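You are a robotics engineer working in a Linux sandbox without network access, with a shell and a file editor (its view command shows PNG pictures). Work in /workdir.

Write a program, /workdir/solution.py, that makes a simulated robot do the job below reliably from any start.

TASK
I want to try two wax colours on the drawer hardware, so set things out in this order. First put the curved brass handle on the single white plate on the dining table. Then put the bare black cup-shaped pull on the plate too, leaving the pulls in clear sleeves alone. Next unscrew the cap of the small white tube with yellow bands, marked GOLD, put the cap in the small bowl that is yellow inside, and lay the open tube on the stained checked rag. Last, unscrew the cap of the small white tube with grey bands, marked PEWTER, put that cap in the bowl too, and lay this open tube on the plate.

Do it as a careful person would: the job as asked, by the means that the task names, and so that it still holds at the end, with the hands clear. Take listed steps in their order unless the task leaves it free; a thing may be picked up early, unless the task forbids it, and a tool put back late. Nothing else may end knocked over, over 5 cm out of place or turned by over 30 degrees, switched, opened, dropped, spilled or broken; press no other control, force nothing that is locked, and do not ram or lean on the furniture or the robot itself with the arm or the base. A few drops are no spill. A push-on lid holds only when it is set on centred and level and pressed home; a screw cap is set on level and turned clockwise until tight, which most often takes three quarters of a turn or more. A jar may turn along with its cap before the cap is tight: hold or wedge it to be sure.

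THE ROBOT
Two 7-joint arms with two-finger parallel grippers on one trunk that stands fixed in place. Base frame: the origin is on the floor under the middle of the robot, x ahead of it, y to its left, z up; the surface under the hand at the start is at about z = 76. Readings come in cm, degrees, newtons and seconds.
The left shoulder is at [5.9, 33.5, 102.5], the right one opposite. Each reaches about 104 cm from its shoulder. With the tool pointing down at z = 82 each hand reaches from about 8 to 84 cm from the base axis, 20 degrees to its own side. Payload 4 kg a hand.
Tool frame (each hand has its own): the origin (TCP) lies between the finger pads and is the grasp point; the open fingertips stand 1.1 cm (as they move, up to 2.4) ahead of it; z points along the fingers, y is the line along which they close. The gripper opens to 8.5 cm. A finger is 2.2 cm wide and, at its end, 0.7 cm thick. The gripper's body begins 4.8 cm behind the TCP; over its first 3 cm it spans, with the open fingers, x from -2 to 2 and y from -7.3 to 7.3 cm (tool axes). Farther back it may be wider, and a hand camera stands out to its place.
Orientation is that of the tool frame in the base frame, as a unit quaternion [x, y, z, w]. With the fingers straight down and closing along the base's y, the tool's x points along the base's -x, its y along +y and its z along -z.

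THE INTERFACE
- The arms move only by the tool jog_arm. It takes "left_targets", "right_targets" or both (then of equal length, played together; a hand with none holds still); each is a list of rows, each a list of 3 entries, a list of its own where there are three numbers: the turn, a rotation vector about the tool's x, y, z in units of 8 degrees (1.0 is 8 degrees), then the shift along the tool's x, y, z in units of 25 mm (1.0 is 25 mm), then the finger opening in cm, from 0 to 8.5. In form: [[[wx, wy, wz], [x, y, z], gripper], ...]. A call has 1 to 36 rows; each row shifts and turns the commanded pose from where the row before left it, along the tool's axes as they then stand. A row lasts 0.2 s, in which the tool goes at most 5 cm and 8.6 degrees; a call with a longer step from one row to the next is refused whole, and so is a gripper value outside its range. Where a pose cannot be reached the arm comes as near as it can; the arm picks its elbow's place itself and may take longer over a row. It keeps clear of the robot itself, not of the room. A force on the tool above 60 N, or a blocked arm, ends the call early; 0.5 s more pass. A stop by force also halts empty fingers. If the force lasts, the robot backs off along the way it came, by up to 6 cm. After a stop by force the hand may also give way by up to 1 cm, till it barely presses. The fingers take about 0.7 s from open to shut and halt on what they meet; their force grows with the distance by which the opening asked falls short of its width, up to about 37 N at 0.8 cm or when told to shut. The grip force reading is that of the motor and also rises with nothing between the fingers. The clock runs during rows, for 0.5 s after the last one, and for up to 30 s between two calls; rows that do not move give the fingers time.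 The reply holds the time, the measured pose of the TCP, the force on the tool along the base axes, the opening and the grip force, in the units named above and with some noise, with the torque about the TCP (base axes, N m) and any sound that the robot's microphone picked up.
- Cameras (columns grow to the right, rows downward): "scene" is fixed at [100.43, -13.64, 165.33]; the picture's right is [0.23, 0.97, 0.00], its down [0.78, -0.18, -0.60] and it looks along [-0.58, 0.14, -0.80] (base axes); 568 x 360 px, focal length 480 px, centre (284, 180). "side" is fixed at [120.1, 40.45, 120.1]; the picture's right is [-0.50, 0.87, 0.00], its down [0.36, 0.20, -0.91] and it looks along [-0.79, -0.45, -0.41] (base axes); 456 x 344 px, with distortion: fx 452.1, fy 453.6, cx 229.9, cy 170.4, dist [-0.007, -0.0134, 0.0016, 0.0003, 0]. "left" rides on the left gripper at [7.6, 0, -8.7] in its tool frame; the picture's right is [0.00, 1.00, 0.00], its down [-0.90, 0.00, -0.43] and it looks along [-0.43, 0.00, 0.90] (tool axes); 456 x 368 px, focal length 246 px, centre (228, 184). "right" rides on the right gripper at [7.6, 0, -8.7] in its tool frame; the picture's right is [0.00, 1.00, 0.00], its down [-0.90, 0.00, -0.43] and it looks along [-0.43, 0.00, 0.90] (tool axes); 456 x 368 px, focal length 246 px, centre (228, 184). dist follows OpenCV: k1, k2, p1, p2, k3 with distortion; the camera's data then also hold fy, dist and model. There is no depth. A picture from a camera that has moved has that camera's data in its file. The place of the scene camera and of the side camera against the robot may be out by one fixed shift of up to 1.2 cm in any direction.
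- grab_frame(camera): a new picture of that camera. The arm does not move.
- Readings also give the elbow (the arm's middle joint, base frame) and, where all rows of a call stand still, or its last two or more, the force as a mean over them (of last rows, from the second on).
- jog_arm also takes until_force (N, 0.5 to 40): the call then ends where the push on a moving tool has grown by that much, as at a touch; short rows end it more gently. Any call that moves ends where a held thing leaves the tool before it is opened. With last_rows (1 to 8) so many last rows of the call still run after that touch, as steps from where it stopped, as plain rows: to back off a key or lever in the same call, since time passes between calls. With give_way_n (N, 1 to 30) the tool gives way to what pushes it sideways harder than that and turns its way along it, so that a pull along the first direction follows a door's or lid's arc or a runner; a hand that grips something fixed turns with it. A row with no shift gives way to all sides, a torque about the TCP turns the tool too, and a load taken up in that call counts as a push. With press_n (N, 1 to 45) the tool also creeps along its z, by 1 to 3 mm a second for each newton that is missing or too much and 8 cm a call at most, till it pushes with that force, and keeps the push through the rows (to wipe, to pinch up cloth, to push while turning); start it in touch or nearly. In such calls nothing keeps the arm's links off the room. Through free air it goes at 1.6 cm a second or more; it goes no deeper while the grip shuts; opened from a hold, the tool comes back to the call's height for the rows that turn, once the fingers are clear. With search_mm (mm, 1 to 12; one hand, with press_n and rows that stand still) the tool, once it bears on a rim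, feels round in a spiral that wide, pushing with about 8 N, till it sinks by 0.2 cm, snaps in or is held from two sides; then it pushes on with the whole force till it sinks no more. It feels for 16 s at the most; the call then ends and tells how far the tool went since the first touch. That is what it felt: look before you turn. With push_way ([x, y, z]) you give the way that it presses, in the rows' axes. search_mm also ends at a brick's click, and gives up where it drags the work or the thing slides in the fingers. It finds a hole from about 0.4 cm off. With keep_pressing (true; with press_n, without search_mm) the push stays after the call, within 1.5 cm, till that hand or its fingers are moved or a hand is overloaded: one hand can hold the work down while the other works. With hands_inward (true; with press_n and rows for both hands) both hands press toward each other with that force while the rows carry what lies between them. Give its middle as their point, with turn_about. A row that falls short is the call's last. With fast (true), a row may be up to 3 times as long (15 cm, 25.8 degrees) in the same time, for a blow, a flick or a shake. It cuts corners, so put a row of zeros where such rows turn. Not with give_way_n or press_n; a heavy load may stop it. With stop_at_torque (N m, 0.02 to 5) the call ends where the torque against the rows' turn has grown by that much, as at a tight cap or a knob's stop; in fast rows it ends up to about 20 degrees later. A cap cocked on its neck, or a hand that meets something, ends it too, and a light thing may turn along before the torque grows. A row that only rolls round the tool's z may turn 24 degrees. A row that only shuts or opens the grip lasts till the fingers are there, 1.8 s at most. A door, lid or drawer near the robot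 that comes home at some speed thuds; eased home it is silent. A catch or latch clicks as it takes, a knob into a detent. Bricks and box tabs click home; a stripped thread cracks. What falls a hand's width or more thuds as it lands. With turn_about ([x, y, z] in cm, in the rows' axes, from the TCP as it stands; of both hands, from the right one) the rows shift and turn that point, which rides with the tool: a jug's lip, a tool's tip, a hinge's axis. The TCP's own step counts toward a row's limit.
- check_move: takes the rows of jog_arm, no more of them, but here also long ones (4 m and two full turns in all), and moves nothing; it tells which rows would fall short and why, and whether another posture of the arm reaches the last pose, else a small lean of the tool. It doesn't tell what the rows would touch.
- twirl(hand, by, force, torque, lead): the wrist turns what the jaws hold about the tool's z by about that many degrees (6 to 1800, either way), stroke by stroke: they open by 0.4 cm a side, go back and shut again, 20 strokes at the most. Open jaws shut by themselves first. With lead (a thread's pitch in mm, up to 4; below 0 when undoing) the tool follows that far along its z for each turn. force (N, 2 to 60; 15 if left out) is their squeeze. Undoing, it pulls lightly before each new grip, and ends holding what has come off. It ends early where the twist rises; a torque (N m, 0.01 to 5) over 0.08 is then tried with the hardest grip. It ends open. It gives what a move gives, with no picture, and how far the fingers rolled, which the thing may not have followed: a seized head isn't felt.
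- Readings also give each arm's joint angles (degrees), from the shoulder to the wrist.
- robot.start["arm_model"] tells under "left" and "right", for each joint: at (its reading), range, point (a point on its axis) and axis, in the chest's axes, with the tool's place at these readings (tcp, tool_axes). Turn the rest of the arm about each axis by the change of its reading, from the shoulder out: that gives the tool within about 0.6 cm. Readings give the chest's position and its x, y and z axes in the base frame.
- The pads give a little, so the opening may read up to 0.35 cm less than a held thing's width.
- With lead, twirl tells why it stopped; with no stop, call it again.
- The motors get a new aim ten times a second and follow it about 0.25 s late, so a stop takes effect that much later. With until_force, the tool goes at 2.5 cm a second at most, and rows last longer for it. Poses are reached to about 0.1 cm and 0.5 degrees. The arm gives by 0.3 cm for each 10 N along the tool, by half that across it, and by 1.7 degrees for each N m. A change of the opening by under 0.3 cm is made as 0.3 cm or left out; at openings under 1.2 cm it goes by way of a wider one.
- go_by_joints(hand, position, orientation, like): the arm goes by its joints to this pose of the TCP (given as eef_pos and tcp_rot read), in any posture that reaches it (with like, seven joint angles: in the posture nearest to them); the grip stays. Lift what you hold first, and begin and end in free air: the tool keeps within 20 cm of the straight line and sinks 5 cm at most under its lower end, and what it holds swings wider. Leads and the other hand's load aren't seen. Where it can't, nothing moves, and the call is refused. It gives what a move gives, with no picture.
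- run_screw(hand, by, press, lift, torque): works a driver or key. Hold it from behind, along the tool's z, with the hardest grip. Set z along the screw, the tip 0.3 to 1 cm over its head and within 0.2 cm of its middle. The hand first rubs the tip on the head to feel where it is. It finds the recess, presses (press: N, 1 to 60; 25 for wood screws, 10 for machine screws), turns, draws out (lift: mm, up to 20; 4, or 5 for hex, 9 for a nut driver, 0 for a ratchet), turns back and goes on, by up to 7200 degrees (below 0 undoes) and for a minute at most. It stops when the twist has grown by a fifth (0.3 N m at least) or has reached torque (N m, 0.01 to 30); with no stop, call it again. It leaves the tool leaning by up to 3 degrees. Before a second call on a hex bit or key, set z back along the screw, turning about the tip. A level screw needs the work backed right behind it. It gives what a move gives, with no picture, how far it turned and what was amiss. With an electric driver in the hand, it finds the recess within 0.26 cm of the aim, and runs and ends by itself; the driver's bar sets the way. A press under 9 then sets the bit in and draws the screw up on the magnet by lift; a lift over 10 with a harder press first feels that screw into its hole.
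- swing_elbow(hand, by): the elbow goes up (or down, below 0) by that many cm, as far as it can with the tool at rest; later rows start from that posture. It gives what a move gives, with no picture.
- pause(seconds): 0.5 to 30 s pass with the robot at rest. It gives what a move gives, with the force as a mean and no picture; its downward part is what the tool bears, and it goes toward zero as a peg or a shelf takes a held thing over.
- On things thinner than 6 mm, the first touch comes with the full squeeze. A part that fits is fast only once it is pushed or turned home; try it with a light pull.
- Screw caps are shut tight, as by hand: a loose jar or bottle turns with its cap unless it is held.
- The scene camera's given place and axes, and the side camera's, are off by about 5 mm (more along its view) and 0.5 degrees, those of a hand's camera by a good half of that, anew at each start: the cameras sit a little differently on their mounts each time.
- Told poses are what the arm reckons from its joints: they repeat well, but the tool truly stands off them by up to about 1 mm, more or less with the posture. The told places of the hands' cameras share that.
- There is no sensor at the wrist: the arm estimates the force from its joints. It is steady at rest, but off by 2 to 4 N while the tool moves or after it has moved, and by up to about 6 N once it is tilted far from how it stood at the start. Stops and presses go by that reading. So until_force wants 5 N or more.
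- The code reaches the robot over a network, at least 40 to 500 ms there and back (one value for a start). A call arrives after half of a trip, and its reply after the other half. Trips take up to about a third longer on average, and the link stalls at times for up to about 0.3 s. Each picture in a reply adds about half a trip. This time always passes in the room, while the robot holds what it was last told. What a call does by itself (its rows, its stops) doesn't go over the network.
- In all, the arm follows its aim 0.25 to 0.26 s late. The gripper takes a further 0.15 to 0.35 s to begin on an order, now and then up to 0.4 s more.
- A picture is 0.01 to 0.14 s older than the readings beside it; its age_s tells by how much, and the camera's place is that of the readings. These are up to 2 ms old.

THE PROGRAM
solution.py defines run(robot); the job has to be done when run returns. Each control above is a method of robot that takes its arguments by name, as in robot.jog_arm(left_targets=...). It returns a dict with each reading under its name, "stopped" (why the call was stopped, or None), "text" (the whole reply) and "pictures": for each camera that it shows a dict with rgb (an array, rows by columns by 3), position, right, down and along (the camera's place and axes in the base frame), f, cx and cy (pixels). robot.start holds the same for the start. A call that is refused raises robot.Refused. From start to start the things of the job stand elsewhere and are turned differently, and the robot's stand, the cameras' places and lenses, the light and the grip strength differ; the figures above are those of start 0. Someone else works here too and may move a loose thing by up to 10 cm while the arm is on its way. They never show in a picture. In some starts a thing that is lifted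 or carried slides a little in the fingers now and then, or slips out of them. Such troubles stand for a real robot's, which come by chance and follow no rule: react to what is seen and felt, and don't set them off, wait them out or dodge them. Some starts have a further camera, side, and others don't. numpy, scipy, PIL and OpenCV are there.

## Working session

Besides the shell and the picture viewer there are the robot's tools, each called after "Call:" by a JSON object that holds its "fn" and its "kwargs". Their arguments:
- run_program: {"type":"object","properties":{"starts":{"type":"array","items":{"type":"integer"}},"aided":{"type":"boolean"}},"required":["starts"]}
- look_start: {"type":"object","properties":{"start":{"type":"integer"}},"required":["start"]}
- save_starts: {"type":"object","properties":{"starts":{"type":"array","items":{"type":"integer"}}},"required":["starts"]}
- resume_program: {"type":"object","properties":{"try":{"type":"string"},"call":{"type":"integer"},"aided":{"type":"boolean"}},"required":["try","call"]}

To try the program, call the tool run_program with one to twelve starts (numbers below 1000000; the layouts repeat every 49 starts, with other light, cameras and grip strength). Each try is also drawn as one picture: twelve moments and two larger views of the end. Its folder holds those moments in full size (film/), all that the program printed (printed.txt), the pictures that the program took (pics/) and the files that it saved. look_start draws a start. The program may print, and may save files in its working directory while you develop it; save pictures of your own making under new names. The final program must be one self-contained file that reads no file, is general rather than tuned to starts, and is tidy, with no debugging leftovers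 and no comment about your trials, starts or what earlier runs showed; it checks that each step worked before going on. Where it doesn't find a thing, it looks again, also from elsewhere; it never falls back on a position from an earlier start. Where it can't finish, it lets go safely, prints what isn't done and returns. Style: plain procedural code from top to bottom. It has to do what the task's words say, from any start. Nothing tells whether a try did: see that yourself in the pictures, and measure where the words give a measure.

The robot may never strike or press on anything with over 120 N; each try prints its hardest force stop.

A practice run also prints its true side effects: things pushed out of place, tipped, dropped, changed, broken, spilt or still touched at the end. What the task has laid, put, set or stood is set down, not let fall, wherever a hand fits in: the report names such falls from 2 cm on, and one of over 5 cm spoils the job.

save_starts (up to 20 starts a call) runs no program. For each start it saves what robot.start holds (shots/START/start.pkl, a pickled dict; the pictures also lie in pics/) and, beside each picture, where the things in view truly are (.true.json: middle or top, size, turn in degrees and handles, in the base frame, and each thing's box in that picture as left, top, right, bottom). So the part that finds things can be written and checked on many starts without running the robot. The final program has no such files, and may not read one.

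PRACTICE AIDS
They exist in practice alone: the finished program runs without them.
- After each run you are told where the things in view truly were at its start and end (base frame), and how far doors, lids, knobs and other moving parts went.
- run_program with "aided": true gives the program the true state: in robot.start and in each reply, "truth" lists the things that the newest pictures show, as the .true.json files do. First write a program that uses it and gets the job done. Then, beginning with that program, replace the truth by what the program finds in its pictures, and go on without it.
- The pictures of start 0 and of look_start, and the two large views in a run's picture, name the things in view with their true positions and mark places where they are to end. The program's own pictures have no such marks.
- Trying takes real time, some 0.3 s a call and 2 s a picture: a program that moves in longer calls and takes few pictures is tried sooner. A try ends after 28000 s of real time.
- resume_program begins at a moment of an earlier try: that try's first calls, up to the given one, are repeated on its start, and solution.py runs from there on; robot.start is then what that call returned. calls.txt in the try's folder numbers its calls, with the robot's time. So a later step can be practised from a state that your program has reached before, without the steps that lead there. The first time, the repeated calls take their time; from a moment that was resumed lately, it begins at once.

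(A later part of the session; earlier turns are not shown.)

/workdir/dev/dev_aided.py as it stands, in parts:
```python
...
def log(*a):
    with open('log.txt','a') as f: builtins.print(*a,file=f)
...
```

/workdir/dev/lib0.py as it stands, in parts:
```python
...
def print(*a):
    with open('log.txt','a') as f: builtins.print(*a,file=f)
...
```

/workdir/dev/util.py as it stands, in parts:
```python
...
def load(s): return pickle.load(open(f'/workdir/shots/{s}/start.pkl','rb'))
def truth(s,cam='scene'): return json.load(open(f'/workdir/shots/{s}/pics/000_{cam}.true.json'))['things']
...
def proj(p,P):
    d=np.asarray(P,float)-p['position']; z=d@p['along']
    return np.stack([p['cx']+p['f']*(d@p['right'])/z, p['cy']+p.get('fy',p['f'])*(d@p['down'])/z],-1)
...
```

```bash
cd /workdir; cat dev/util.py dev/show.py dev/show2.py dev/rep.sh dev/calib2.py
```

```text
import pickle, json, numpy as np, cv2, glob, os
def load(s): return pickle.load(open(f'/workdir/shots/{s}/start.pkl','rb'))
def truth(s,cam='scene'): return json.load(open(f'/workdir/shots/{s}/pics/000_{cam}.true.json'))['things']
def T(s,name,cam='scene'): return [t for t in truth(s,cam) if t['name']==name]
def montage(ims,cols,path,labels=None):
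    h=max(i.shape[0] for i in ims); w=max(i.shape[1] for i in ims)
    rows=(len(ims)+cols-1)//cols
    M=np.zeros((rows*h,cols*w,3),np.uint8)
    for k,i in enumerate(ims):
        if i.ndim==2: i=np.dstack([i]*3)
        i=np.ascontiguousarray(i).copy()
        if labels: cv2.putText(i,str(labels[k]),(3,14),0,0.5,(255,255,0),1)
        M[k//cols*h:k//cols*h+i.shape[0],k%cols*w:k%cols*w+i.shape[1]]=i
    cv2.imwrite(path,M[...,::-1])
def proj(p,P):
    d=np.asarray(P,float)-p['position']; z=d@p['along']
    return np.stack([p['cx']+p['f']*(d@p['right'])/z, p['cy']+p.get('fy',p['f'])*(d@p['down'])/z],-1)
def rect(p,c,yaw,z,half=7,res=30):
    a=np.radians(yaw); u=np.array([np.cos(a),np.sin(a),0]); v=np.array([-np.sin(a),np.cos(a),0])
    g=(np.arange(int(2*half*res))+.5)/res-half
    P=np.array([c[0],c[1],z])+g[None,:,None]*u-g[:,None,None]*v
    uv=proj(p,P).astype(np.float32)-0.5
    return cv2.remap(p['rgb'],uv[...,0],uv[...,1],cv2.INTER_CUBIC)
def grid(im,half=7,res=30):
    o=im.copy()
    for k in range(int(2*half)+1):
        c=(255,0,0) if k==half else (0,255,0)
        cv2.line(o,(k*res,0),(k*res,9999),c,1); cv2.line(o,(0,k*res),(9999,k*res),c,1)
    return cv2.addWeighted(o,.3,im,.7,0)
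import sys
from util import *
run=glob.glob(f'/workdir/runs/{sys.argv[1]}_*')[0]
fs=sorted(f for pat in (sys.argv[2:] or ['']) for f in glob.glob(f'{run}/*{pat}*.pkl'))
ims=[cv2.resize(pickle.load(open(f,'rb'))['pic']['rgb'],(380,306),interpolation=cv2.INTER_AREA) if len(fs)>12 else pickle.load(open(f,'rb'))['pic']['rgb'] for f in fs]
montage(ims,min(len(fs),5 if len(fs)>12 else 4),'/workdir/view/a.png',[os.path.basename(f)[:-4] for f in fs])
import sys
from util import *
fs=[f for pat in sys.argv[2:] for f in sorted(glob.glob(f'/workdir/runs/{sys.argv[1]}*/*{pat}*.pkl'))][:40]
ims=[pickle.load(open(f,'rb'))['pic']['rgb'] for f in fs]
if len(fs)>12: ims=[cv2.resize(i,(304,245),interpolation=cv2.INTER_AREA) for i in ims]
montage(ims,min(len(fs),6 if len(fs)>12 else 4),'/workdir/view/a.png',[f.split('/')[-2][9:]+' '+os.path.basename(f)[:-4] for f in fs])
for d in /workdir/runs/$1_*; do echo "== $d"; grep -E 'MOVED|left the tool|blocked|short|SEE (pull|handle) check|END|sound' $d/log.txt | sed 's/F \[.*STOP//;s/; the comm.*//' | cut -c1-${2:-170} | head -${3:-14}; done
from calib import *
P=[(s,h,*toolcam(load(s),h)) for s in range(39) for h in('left','right')]
G=dict(y0=4.26,y1=4.89,z0=-2.35,z1=1.1)
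ts=[fit(p,*padpts(**G)) for s,h,p,R in P]
A=np.array([t for t,_ in ts]); print(A.mean(0),A.std(0),np.abs(A).max(0),min(s for _,s in ts))
E0=[];E1=[]
for (s,h,p,R),(t,_) in zip(P,ts):
    q=dict(load(s)['pictures'][h]); c=np.array(T(s,'tea plate')[0]['centre']); 
    a=np.linspace(0,2*np.pi,60,endpoint=False); U=np.stack([np.cos(a),np.sin(a),0*a],1)
    c[2]=77.9
    uv=proj(q,c+9.5*U)
    if uv.min()<1 or uv[:,0].max()>455 or uv[:,1].max()>215: continue
    res=[]
    for tt in (0*t,t):
        q2=dict(q); q2['position']=np.array(q['position'])+R@tt
        rr=np.arange(7.5,9.6,.02)
        v=samp(q['rgb'].mean(2),proj(q2,c+rr[None,:,None]*U[:,None]))
        th=(v[:,:10].mean(1)+v[:,-10:].mean(1))/2
        r=rr[0]+.02*(v>th[:,None]).sum(1)
        sol=np.linalg.lstsq(np.c_[U[:,:2],np.ones(60)],r,rcond=None)[0]; res.append(sol)
    E0.append(res[0]);E1.append(res[1])
E0=np.array(E0);E1=np.array(E1)
print(len(E0),E0.mean(0),E0.std(0),E1.mean(0),E1.std(0))
ims=[]
for (s,h,p,R),(t,_) in list(zip(P,ts))[:6]:
    im=cv2.resize(p['rgb'],None,fx=4,fy=4,interpolation=cv2.INTER_CUBIC)
    for X in padpts(**G,e=0)[0]:
        u_=proj(p,X-t)*4; cv2.circle(im,(int(u_[0]),int(u_[1])),1,(255,0,0),-1)
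    ims+=[im[800:1250,240:620],im[800:1250,1200:1600]]
montage(ims,4,'/workdir/view/a.png')
```

```bash
cd /workdir; cat dev/calib.py; ls runs/018_start10; python3 -c "
import json
for t in json.load(open('shots/0/pics/000_scene.true.json'))['things']: print(t)
"; cd dev; python3 show.py 018 2>&1 | tail -1; ls ../runs/018*
```

```text
from util import *
from scipy.spatial.transform import Rotation as Rot
from scipy import ndimage, optimize
import itertools
def samp(im,uv): return ndimage.map_coordinates(im,[uv[...,1]-.5,uv[...,0]-.5],order=1,mode='nearest')
def padpts(y0=4.25,y1=4.95,z0=-2.6,z1=1.1,x=1.1,e=.07):
    ins=[];out=[]
    for s in (1,-1):
        for z in np.linspace(z0+.2,z1-.2,8):
            ins+= [[x,s*(y0+e),z],[x,s*(y1-e),z]]; out+=[[x,s*(y0-e),z],[x,s*(y1+e),z]]
        for y in np.linspace(y0+.12,y1-.12,5):
            ins+= [[x,s*y,z0+e],[x,s*y,z1-e*1.5]]; out+=[[x,s*y,z0-e],[x,s*y,z1+e*1.5]]
    return np.array(ins),np.array(out)
def toolcam(d,h):
    p=dict(d['pictures'][h]); R=Rot.from_quat(d[h+'_tcp_rot']).as_matrix()
    p['position']=R.T@(np.array(p['position'])-d[h+'_eef_pos'])
    for k in('right','down','along'): p[k]=R.T@p[k]
    return p,R
def fit(p,ins,out,t0=None):
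    g=cv2.GaussianBlur(p['rgb'].min(2).astype(np.float32),(0,0),.7)
    t=np.zeros(3) if t0 is None else t0
    for step,n in ((.1,8),(.025,4))[t0 is not None:]:
        D=t+step*np.array(list(itertools.product(range(-n,n+1),repeat=3)))
        s=np.clip(samp(g,proj(p,ins[None]-D[:,None]))-samp(g,proj(p,out[None]-D[:,None])),0,None).mean(1)
        t=D[s.argmax()]
    return t,s.max()
if __name__=='__main__':
    P=[(s,h,*toolcam(load(s),h)) for s in range(39) for h in('left','right')]
    ts=[fit(p,*padpts()) for s,h,p,R in P]
    A=np.array([t for t,_ in ts]); print(A.mean(0),A.std(0),np.abs(A).max(0),np.round([s for _,s in ts]))
    def cost(v): return -np.mean([fit(p,*padpts(4.25,v[0],v[1],1.1),t0=t[0])[1] for (s,h,p,R),t in list(zip(P,ts))[::4]])
    for y1 in (4.85,4.9,4.95,5.0,5.05): print(y1,[round(cost([y1,z0]),1) for z0 in(-2.8,-2.7,-2.6,-2.5,-2.4,-2.3)])
    print([load(s)['left_finger_gap'] for s in range(10)])
calls.txt
film
film.png
log.txt
p01_start_scene.pkl
p02_start_right.pkl
p03_start_left.pkl
p04_start_side.pkl
p05_survey_left.pkl
p06_survey_right.pkl
p07_handle_hover_left.pkl
p08_plate_hold_handle_left.pkl
p09_handle_check_left.pkl
p10_pull_hover_left.pkl
p11_plate_hold_pull_left.pkl
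p12_pull_check_left.pkl
p13_gold_hover_left.pkl
p14_tip_edge_left.pkl
p15_tip_face_left.pkl
p16_tip_open_left.pkl
p17_bowl_hold_cap_right.pkl
p18_bowl_check_cap_right.pkl
p19_rag_hold_gold_left.pkl
p20_gold_check_left.pkl
p21_pewter_hover_left.pkl
p22_tip_edge_left.pkl
p23_tip_face_left.pkl
p24_tip_open_left.pkl
p25_bowl_hold_cap_right.pkl
p26_bowl_check_cap_right.pkl
p27_plate_hold_pewter_left.pkl
p28_pewter_check_left.pkl
p29_end_scene.pkl
pics
printed.txt
solution.py
{'name': 'curved brass handle', 'centre': [64.0, 10.8, 76.5], 'size': [11.1, 4.3, 1.4], 'yaw': -166.0, 'tilt': 0, 'foot_top_z': [75.8, 77.2], 'box': [342, 252, 382, 300]}
{'name': 'tea plate', 'centre': [43.5, 8.6, 77.0], 'size': [17.0, 17.0, 2.0], 'yaw': 6.0, 'tilt': 0, 'foot_top_z': [76.0, 78.0], 'box': [281, 165, 357, 228]}
{'name': 'cup pull', 'centre': [66.3, 30.0, 77.1], 'size': [9.6, 4.0, 2.3], 'yaw': 103.0, 'tilt': 0, 'foot_top_z': [76.0, 78.3], 'box': [434, 258, 476, 287]}
{'name': 'gold wax tube', 'centre': [46.6, -8.6, 76.7], 'size': [2.8, 1.9, 7.8], 'yaw': 110.0, 'tilt': 83, 'foot_top_z': [75.1, 78.3], 'box': [231, 211, 256, 236]}
{'name': 'small bowl', 'centre': [40.1, -39.2, 78.3], 'size': [12.0, 11.7, 4.6], 'yaw': -133.0, 'tilt': 0, 'foot_top_z': [76.0, 80.6], 'box': [63, 195, 123, 247]}
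{'name': 'checked rag', 'centre': [42.9, 28.0, 76.3], 'corners': [[53.7, 24.9, 76.6], [38.9, 36.8, 76.9], [34.9, 27.9, 76.1], [48.8, 18.4, 76.1]], 'top_z': 77.2, 'own_corners': [[37.8, 36.7, 76.8], [35.5, 26.0, 76.3], [52.8, 20.3, 76.1], [53.7, 24.9, 76.6]], 'lies_open': 1.0, 'box': [368, 152, 429, 223]}
{'name': 'pewter wax tube', 'centre': [45.3, -19.0, 76.7], 'size': [2.8, 1.9, 7.8], 'yaw': 120.0, 'tilt': 83, 'foot_top_z': [75.1, 78.3], 'box': [180, 216, 208, 240]}
{'name': 'tube cap', 'centre': [48.5, -17.1, 77.2], 'size': [1.5, 1.5, 1.4], 'yaw': 120.0, 'tilt': 83, 'foot_top_z': [76.2, 78.1], 'box': [202, 235, 212, 244]}
{'name': 'tube cap', 'centre': [50.1, -7.3, 77.2], 'size': [1.5, 1.5, 1.4], 'yaw': 110.0, 'tilt': 83, 'foot_top_z': [76.2, 78.1], 'box': [250, 232, 259, 241]}
{'name': 'pull sleeve', 'centre': [61.9, -19.3, 77.0], 'corners': [[67.3, -25.7, 77.0], [65.4, -11.6, 76.8], [56.2, -12.8, 76.4], [59.2, -27.1, 77.0]], 'top_z': 78.4, 'own_corners': [[65.4, -11.6, 76.8], [56.2, -12.8, 76.4], [59.2, -27.1, 77.0], [67.3, -25.7, 77.0]], 'lies_open': 0.92, 'box': [163, 270, 248, 337]}
{'name': 'wrapped cup pull', 'centre': [62.2, -20.4, 77.2], 'size': [9.6, 4.0, 2.3], 'yaw': 100.0, 'tilt': 0, 'foot_top_z': [76.0, 78.3], 'box': [179, 294, 228, 325]}
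{'name': 'pull sleeve', 'centre': [62.7, -1.8, 77.0], 'corners': [[69.0, 3.6, 77.0], [61.2, 6.4, 77.0], [55.8, -6.7, 76.9], [64.4, -10.3, 76.4]], 'top_z': 78.4, 'own_corners': [[55.8, -6.7, 76.9], [64.4, -10.3, 76.4], [69.0, 3.6, 77.0], [61.2, 6.4, 77.0]], 'lies_open': 0.93, 'box': [255, 262, 333, 309]}
{'name': 'wrapped cup pull', 'centre': [63.0, -0.7, 77.2], 'size': [9.6, 4.0, 2.3], 'yaw': -110.0, 'tilt': 0, 'foot_top_z': [76.0, 78.3], 'box': [277, 272, 325, 297]}
{'name': 'empty sleeve', 'centre': [56.0, -37.8, 76.1], 'corners': [[61.9, -44.5, 76.3], [59.2, -29.8, 76.1], [50.2, -31.4, 76.3], [52.7, -46.2, 76.2]], 'top_z': 76.6, 'own_corners': [[52.7, -46.2, 76.2], [61.9, -44.5, 76.3], [59.2, -29.8, 76.1], [50.2, -31.4, 76.3]], 'lies_open': 1.0, 'box': [65, 263, 150, 330]}
{'name': 'machine screw', 'centre': [75.2, 14.5, 76.4], 'size': [2.8, 0.8, 0.8], 'yaw': 37.0, 'tilt': 23, 'foot_top_z': [75.8, 76.9], 'box': [389, 323, 403, 334]}
{'name': 'machine screw', 'centre': [75.8, 14.2, 76.4], 'size': [2.8, 0.8, 0.8], 'yaw': -142.0, 'tilt': 1, 'foot_top_z': [76.0, 76.8]}
../runs/018_start10:
calls.txt
film
film.png
log.txt
p01_start_scene.pkl
p02_start_right.pkl
p03_start_left.pkl
p04_start_side.pkl
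p05_survey_left.pkl
p06_survey_right.pkl
p07_handle_hover_left.pkl
p08_plate_hold_handle_left.pkl
p09_handle_check_left.pkl
p10_pull_hover_left.pkl
p11_plate_hold_pull_left.pkl
p12_pull_check_left.pkl
p13_gold_hover_left.pkl
p14_tip_edge_left.pkl
p15_tip_face_left.pkl
p16_tip_open_left.pkl
p17_bowl_hold_cap_right.pkl
p18_bowl_check_cap_right.pkl
p19_rag_hold_gold_left.pkl
p20_gold_check_left.pkl
p21_pewter_hover_left.pkl
p22_tip_edge_left.pkl
p23_tip_face_left.pkl
p24_tip_open_left.pkl
p25_bowl_hold_cap_right.pkl
p26_bowl_check_cap_right.pkl
p27_plate_hold_pewter_left.pkl
p28_pewter_check_left.pkl
p29_end_scene.pkl
pics
printed.txt
solution.py

../runs/018_start13:
calls.txt
film
film.png
log.txt
p01_start_scene.pkl
p02_start_right.pkl
p03_start_left.pkl
p04_start_side.pkl
p05_survey_left.pkl
p06_survey_right.pkl
p07_handle_hover_left.pkl
p08_plate_hold_handle_left.pkl
p09_handle_check_left.pkl
p10_pull_hover_right.pkl
p11_plate_hold_pull_right.pkl
p12_pull_check_right.pkl
p13_gold_hover_left.pkl
p14_tip_edge_left.pkl
p15_tip_face_left.pkl
p16_tip_open_left.pkl
p17_bowl_hold_cap_right.pkl
p18_bowl_check_cap_right.pkl
p19_rag_hold_gold_left.pkl
p20_gold_check_left.pkl
p21_pewter_hover_left.pkl
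p22_tip_edge_left.pkl
p23_tip_face_left.pkl
p24_tip_open_left.pkl
p25_bowl_hold_cap_right.pkl
p26_bowl_check_cap_right.pkl
p27_plate_hold_pewter_left.pkl
p28_pewter_check_left.pkl
p29_end_scene.pkl
pics
printed.txt
solution.py

../runs/018_start15:
calls.txt
film
film.png
log.txt
p01_start_scene.pkl
p02_start_right.pkl
p03_start_left.pkl
p04_start_side.pkl
p05_survey_left.pkl
p06_survey_right.pkl
p07_handle_hover_right.pkl
p08_plate_hold_handle_right.pkl
p09_handle_check_right.pkl
p10_pull_hover_left.pkl
p11_plate_hold_pull_left.pkl
p12_pull_check_left.pkl
p13_gold_hover_left.pkl
p14_tip_edge_left.pkl
p15_tip_face_left.pkl
p16_tip_open_left.pkl
p17_bowl_hold_cap_right.pkl
p18_bowl_check_cap_right.pkl
p19_rag_hold_gold_left.pkl
p20_gold_check_left.pkl
p21_pewter_hover_right.pkl
p22_pewter_hover_left.pkl
p23_tip_edge_left.pkl
p24_tip_face_left.pkl
p25_tip_open_left.pkl
p26_bowl_hold_cap_right.pkl
p27_bowl_check_cap_right.pkl
p28_plate_hold_pewter_left.pkl
p29_pewter_check_left.pkl
p30_end_scene.pkl
pics
printed.txt
solution.py

../runs/018_start22:
calls.txt
film
film.png
log.txt
p01_start_scene.pkl
p02_start_right.pkl
p03_start_left.pkl
p04_start_side.pkl
p05_survey_left.pkl
p06_survey_right.pkl
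p07_handle_hover_right.pkl
p08_plate_hold_handle_right.pkl
p09_handle_check_right.pkl
p10_pull_hover_left.pkl
p11_plate_hold_pull_left.pkl
p12_pull_check_left.pkl
p13_gold_hover_left.pkl
p14_tip_edge_left.pkl
p15_tip_face_left.pkl
p16_tip_open_left.pkl
p17_bowl_hold_cap_right.pkl
p18_bowl_check_cap_right.pkl
p19_rag_hold_gold_left.pkl
p20_gold_check_left.pkl
p21_pewter_hover_right.pkl
p22_pewter_hover_left.pkl
p23_tip_edge_left.pkl
p24_tip_face_left.pkl
p25_tip_open_left.pkl
p26_bowl_hold_cap_right.pkl
p27_bowl_check_cap_right.pkl
p28_plate_hold_pewter_left.pkl
p29_pewter_check_left.pkl
p30_end_scene.pkl
pics
printed.txt
solution.py

../runs/018_start28:
calls.txt
film
film.png
log.txt
p01_start_scene.pkl
p02_start_right.pkl
p03_start_left.pkl
p04_start_side.pkl
p05_survey_left.pkl
p06_survey_right.pkl
p07_handle_hover_right.pkl
p08_plate_hold_handle_right.pkl
p09_handle_check_right.pkl
p10_pull_hover_left.pkl
p11_plate_hold_pull_left.pkl
p12_pull_check_left.pkl
p13_gold_hover_left.pkl
p14_tip_edge_left.pkl
p15_tip_face_left.pkl
p16_tip_open_left.pkl
p17_bowl_hold_cap_right.pkl
p18_bowl_check_cap_right.pkl
p19_rag_hold_gold_left.pkl
p20_gold_check_left.pkl
p21_pewter_hover_right.pkl
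p22_pewter_hover_left.pkl
p23_pewter_hover_left.pkl
p24_tip_edge_left.pkl
p25_tip_face_left.pkl
p26_tip_open_left.pkl
p27_bowl_hold_cap_right.pkl
p28_bowl_check_cap_right.pkl
p29_plate_hold_pewter_left.pkl
p30_pewter_check_left.pkl
p31_end_scene.pkl
pics
printed.txt
solution.py

../runs/018_start31:
calls.txt
film
film.png
log.txt
p01_start_scene.pkl
p02_start_right.pkl
p03_start_left.pkl
p04_start_side.pkl
p05_survey_left.pkl
p06_survey_right.pkl
p07_handle_hover_left.pkl
p08_plate_hold_handle_left.pkl
p09_handle_check_left.pkl
p10_pull_hover_right.pkl
p11_plate_hold_pull_right.pkl
p12_pull_check_right.pkl
p13_gold_hover_left.pkl
p14_tip_edge_left.pkl
p15_tip_face_left.pkl
p16_tip_open_left.pkl
p17_bowl_hold_cap_right.pkl
p18_bowl_check_cap_right.pkl
p19_rag_hold_gold_left.pkl
p20_gold_check_left.pkl
p21_pewter_hover_left.pkl
p22_tip_edge_left.pkl
p23_tip_face_left.pkl
p24_tip_open_left.pkl
p25_bowl_hold_cap_right.pkl
p26_bowl_check_cap_right.pkl
p27_plate_hold_pewter_left.pkl
p28_pewter_check_left.pkl
p29_end_scene.pkl
pics
printed.txt
solution.py

../runs/018_start5:
calls.txt
film
film.png
log.txt
p01_start_scene.pkl
p02_start_right.pkl
p03_start_left.pkl
p04_start_side.pkl
p05_survey_left.pkl
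p06_survey_right.pkl
p07_handle_hover_left.pkl
p08_plate_hold_handle_left.pkl
p09_handle_check_left.pkl
p10_pull_hover_left.pkl
p11_plate_hold_pull_left.pkl
p12_pull_check_left.pkl
p13_gold_hover_left.pkl
p14_tip_edge_left.pkl
p15_tip_face_left.pkl
p16_tip_open_left.pkl
p17_bowl_hold_cap_right.pkl
p18_bowl_check_cap_right.pkl
p19_rag_hold_gold_left.pkl
p20_gold_check_left.pkl
p21_pewter_hover_left.pkl
p22_tip_edge_left.pkl
p23_tip_face_left.pkl
p24_tip_open_left.pkl
p25_bowl_hold_cap_right.pkl
p26_bowl_check_cap_right.pkl
p27_plate_hold_pewter_left.pkl
p28_pewter_check_left.pkl
p29_end_scene.pkl
pics
printed.txt
solution.py

../runs/018_start8:
calls.txt
film
film.png
log.txt
p01_start_scene.pkl
p02_start_right.pkl
p03_start_left.pkl
p04_start_side.pkl
p05_survey_left.pkl
p06_survey_right.pkl
p07_handle_hover_left.pkl
p08_plate_hold_handle_left.pkl
p09_handle_check_left.pkl
p10_pull_hover_left.pkl
p11_plate_hold_pull_left.pkl
p12_pull_check_left.pkl
p13_gold_hover_left.pkl
p14_tip_edge_left.pkl
p15_tip_face_left.pkl
p16_tip_open_left.pkl
p17_bowl_hold_cap_right.pkl
p18_bowl_check_cap_right.pkl
p19_rag_hold_gold_left.pkl
p20_gold_check_left.pkl
p21_pewter_hover_left.pkl
p22_tip_edge_left.pkl
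p23_tip_face_left.pkl
p24_tip_open_left.pkl
p25_bowl_hold_cap_right.pkl
p26_bowl_check_cap_right.pkl
p27_plate_hold_pewter_left.pkl
p28_pewter_check_left.pkl
p29_end_scene.pkl
pics
printed.txt
solution.py
```

```bash
cd /workdir/dev; sed -i "s#{sys.argv\[1\]}_\*#{sys.argv[1]}*#" show.py; python3 show.py 018_start13
```

```text
(no output)
```

View /workdir/view/a.png

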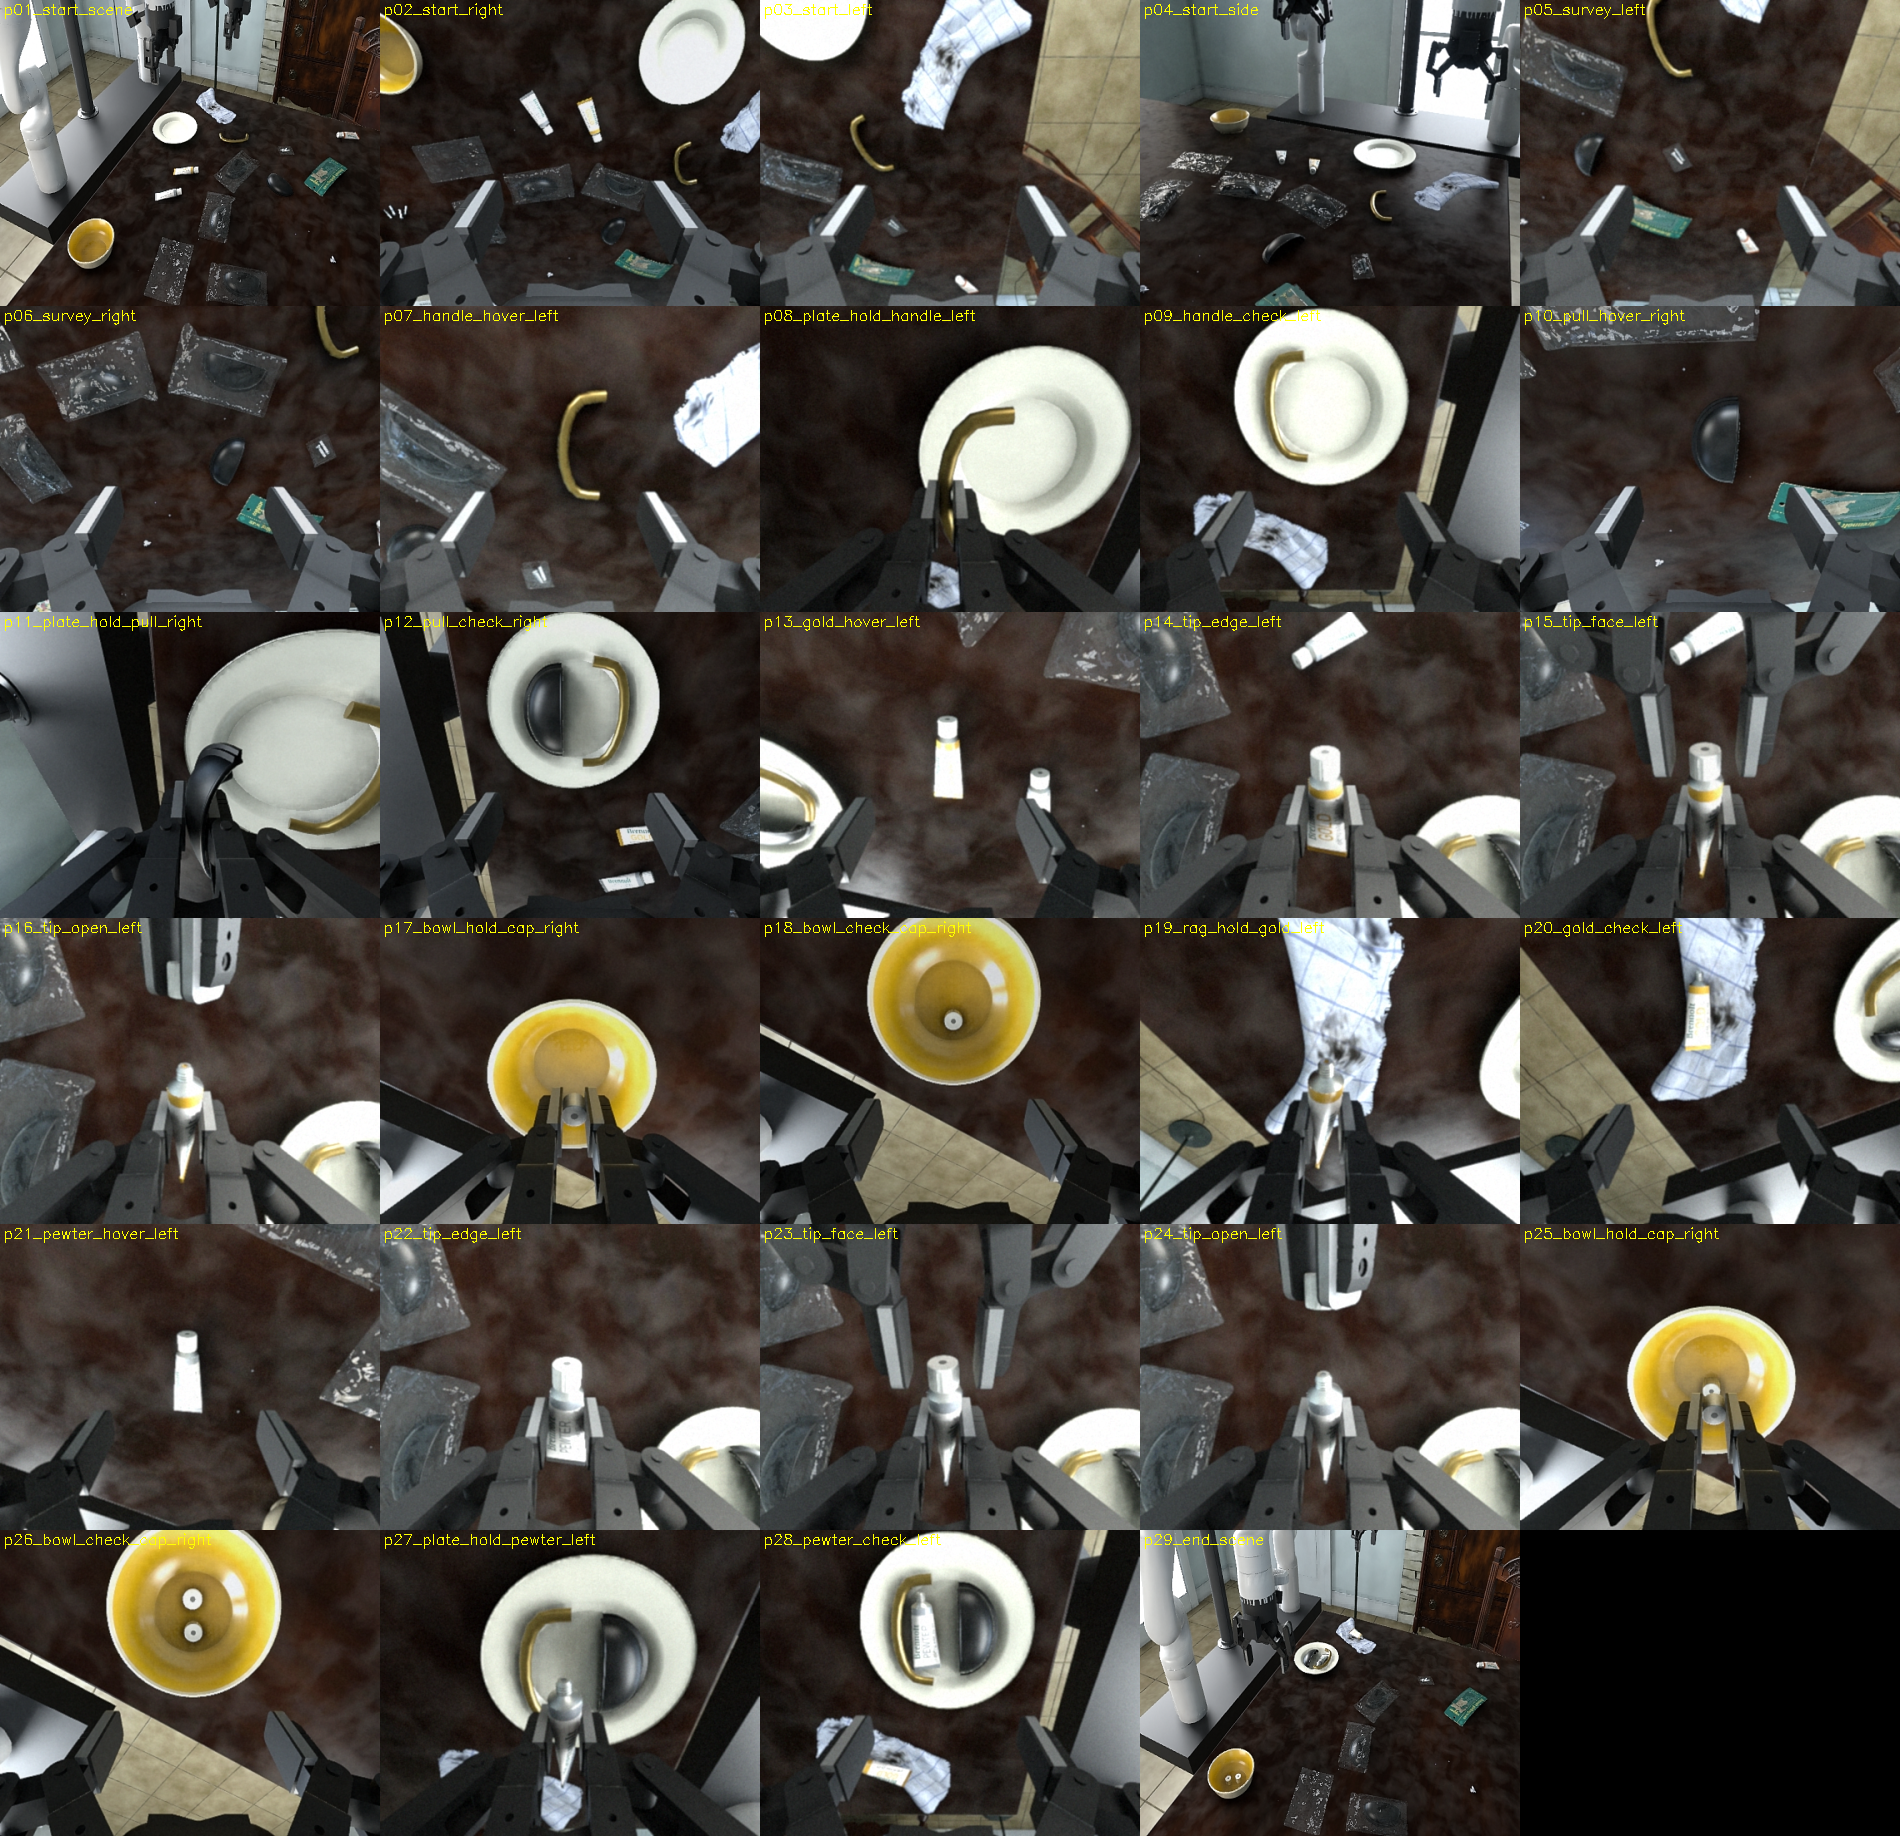

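```bash
cd /workdir/dev; cat > data.py <<'EOF'
from util import *
from scipy.spatial.transform import Rotation
import re
NAMES=dict(handle='curved brass handle',pull='cup pull',gold='gold wax tube',pewter='pewter wax tube',plate='tea plate',bowl='small bowl',rag='checked rag')
def hd(a): return np.array([np.cos(np.radians(a)),np.sin(np.radians(a)),0])
def tplace(things,name):
    ts=[t for t in things if t['name']==NAMES[name]]
    if not ts: return None
    t=ts[0]; c=np.array([*t['centre'][:2],76.])
    if name=='handle': return c+1.25*hd(t['yaw']+90),t['yaw']+90
    if name=='pull': return c,t['yaw']+90
    if name in('gold','pewter'):
        ks=[np.array(k['centre']) for k in things if k['name']=='tube cap' and np.linalg.norm(np.array(k['centre'])-t['centre'])<4.3]
        return c,(np.degrees(np.arctan2(ks[0][1]-c[1],ks[0][0]-c[0])) if ks else t['yaw']-90)
    return c,0
def items(shots=True,runs='0'):
    out=[]
    if shots:
      for s in sorted(int(x) for x in os.listdir('/workdir/shots')):
        d=load(s); th={}
        for cam in d['pictures']:
            for t in truth(s,cam): th[(t['name'],tuple(t.get('centre',t.get('top',[]))))]=t
        for h in('left','right'):
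            out.append(dict(id=f's{s}',tag='start',hand=h,pic=d['pictures'][h],reply=d,things=list(th.values())))
    for f in sorted(glob.glob(f'/workdir/runs/{runs}*/p*_*.pkl')):
        if int(f.split('/')[-2][:3])<15: continue
        d=pickle.load(open(f,'rb'))
        if d['cam'] not in('left','right'): continue
        out.append(dict(id=f.split('/')[-2],n=os.path.basename(f).split('_')[0],tag='_'.join(os.path.basename(f).split('_')[1:-1]),hand=d['cam'],pic=d['pic'],reply=d['reply'],things=d['reply'].get('truth',[])))
    return out
EOF
python3 - <<'EOF'
from data import *
I=items(); print(len(I))
import collections
print(collections.Counter(i['tag'] for i in I))
names=collections.defaultdict(list)
for i in I:
    if i['id'][0]=='s' and i['hand']=='left':
        for t in i['things']:
            if 'centre' in t: names[t['name']].append(t['centre'])
for n,v in names.items():
    v=np.array(v); print(n,len(v),v.min(0),v.max(0))
def col(i,P):
    uv=proj(i['pic'],P); ok=(uv[:,0]>0)&(uv[:,0]<455)&(uv[:,1]>0)&(uv[:,1]<205)
    if ok.mean()<.5: return None
    return np.median(i['pic']['rgb'][uv[ok,1].astype(int),uv[ok,0].astype(int)],0)
S=collections.defaultdict(list)
a=np.arange(0,360,10)
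for i in I:
    if i['tag'] not in('start','survey') and 'hover' not in i['tag'] and 'check' not in i['tag']: continue
    for n in NAMES:
        p=tplace(i['things'],n)
        if p is None: continue
        c,an=p
        if n=='plate': P=np.array([c+7.5*hd(k)+[0,0,1.9] for k in a])
        elif n=='bowl': P=np.array([c+r*hd(k)+[0,0,4.6] for k in a for r in(2,4,5)])
        elif n=='rag': P=np.array([c+r*hd(k) for k in a for r in(2,3,4)])
        elif n=='handle': P=np.array([c+r*hd(an+90)+[0,0,.5] for r in np.linspace(-2,2,9)])
        elif n=='pull': P=np.array([c+r*hd(k)+[0,0,1.5] for k in a for r in(.5,1,1.5)])
        else: P=np.array([c+r*hd(an)+[0,0,1] for r in np.linspace(-3,1.5,9)])
        v=col(i,P)
        if v is not None: S[n].append(v)
    S['all'].append(np.median(i['pic']['rgb'][:205].reshape(-1,3),0))
np.set_printoptions(precision=2,suppress=True,linewidth=200)
for n,v in S.items():
    v=np.array(v)+10.; q=[0,2,50,98,100]
    print(n,len(v),'min',np.percentile(v.min(1)-10,q),'logR/G',np.percentile(np.log(v[:,0]/v[:,1]),q),'logG/B',np.percentile(np.log(v[:,1]/v[:,2]),q))
EOF
```

```text
484
Counter({'start': 108, 'pewter_hover': 33, 'survey': 30, 'tip_edge': 29, 'tip_face': 29, 'tip_open': 29, 'gold_hover': 28, 'bowl_hold_cap': 27, 'bowl_check_cap': 27, 'handle_hover': 15, 'plate_hold_handle': 15, 'handle_check': 15, 'pull_hover': 15, 'plate_hold_pull': 15, 'pull_check': 15, 'rag_hold_gold': 14, 'gold_check': 14, 'plate_hold_pewter': 13, 'pewter_check': 13})
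curved brass handle 39 [ 50.2 -14.4  76.5] [84.5 31.7 76.5]
tea plate 39 [ 30.  -15.8  77. ] [50.1  8.6 77. ]
cup pull 39 [52.2 -7.2 77.1] [81.7 30.2 77.1]
gold wax tube 39 [ 46.6 -18.6  76.7] [51.6 -8.6 76.7]
small bowl 39 [ 27.7 -58.6  78.3] [ 45.6 -13.5  78.3]
checked rag 39 [42.9 17.9 76.3] [47.9 28.  76.4]
pewter wax tube 39 [ 45.3 -29.   76.7] [ 50.3 -19.   76.7]
tube cap 78 [ 48.5 -27.1  77.2] [55.1 -7.3 77.2]
pull sleeve 97 [ 61.9 -45.   76.9] [78.2 -1.8 77. ]
wrapped cup pull 95 [ 62.2 -44.7  77.2] [79.3 -0.7 77.2]
empty sleeve 32 [ 56.  -47.8  76.1] [ 61.  -37.8  76.1]
machine screw 33 [75.2  4.2 76.4] [80.8 14.5 76.4]
screw bag 12 [75.8  4.1 76.4] [80.8 14.2 76.4]
plate 93 min [184.   186.52 236.   255.   255.  ] logR/G [-0.08 -0.06 -0.02  0.01  0.04] logG/B [-0.02 -0.01  0.01  0.06  0.06]
rag 75 min [ 37.    99.64 137.5  193.9  206.  ] logR/G [-0.14 -0.13 -0.07  0.02  0.12] logG/B [-0.16 -0.14 -0.09  0.03  0.11]
all 313 min [ 14.    20.24  40.    95.   114.  ] logR/G [-0.05 -0.03  0.15  0.25  0.28] logG/B [-0.06  0.02  0.09  0.42  0.73]
handle 127 min [  0.     7.52  85.   254.48 255.  ] logR/G [-0.07 -0.03  0.06  0.23  0.35] logG/B [-0.02  0.    0.34  0.64  0.83]
gold 126 min [164.  190.  236.5 255.  255. ] logR/G [-0.06 -0.03  0.    0.02  0.03] logG/B [-0.02 -0.01  0.04  0.15  0.22]
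pewter 100 min [152.   187.76 246.   255.   255.  ] logR/G [-0.06 -0.06 -0.    0.01  0.03] logG/B [-0.04 -0.03  0.    0.02  0.04]
bowl 39 min [ 33.    36.42  59.5  104.78 112.  ] logR/G [0.13 0.14 0.18 0.24 0.25] logG/B [0.59 0.6  0.92 1.1  1.11]
pull 96 min [ 16.    17.8   43.25  99.8  104.  ] logR/G [-0.14 -0.13 -0.07  0.    0.03] logG/B [-0.1  -0.08 -0.02  0.04  0.06]
```

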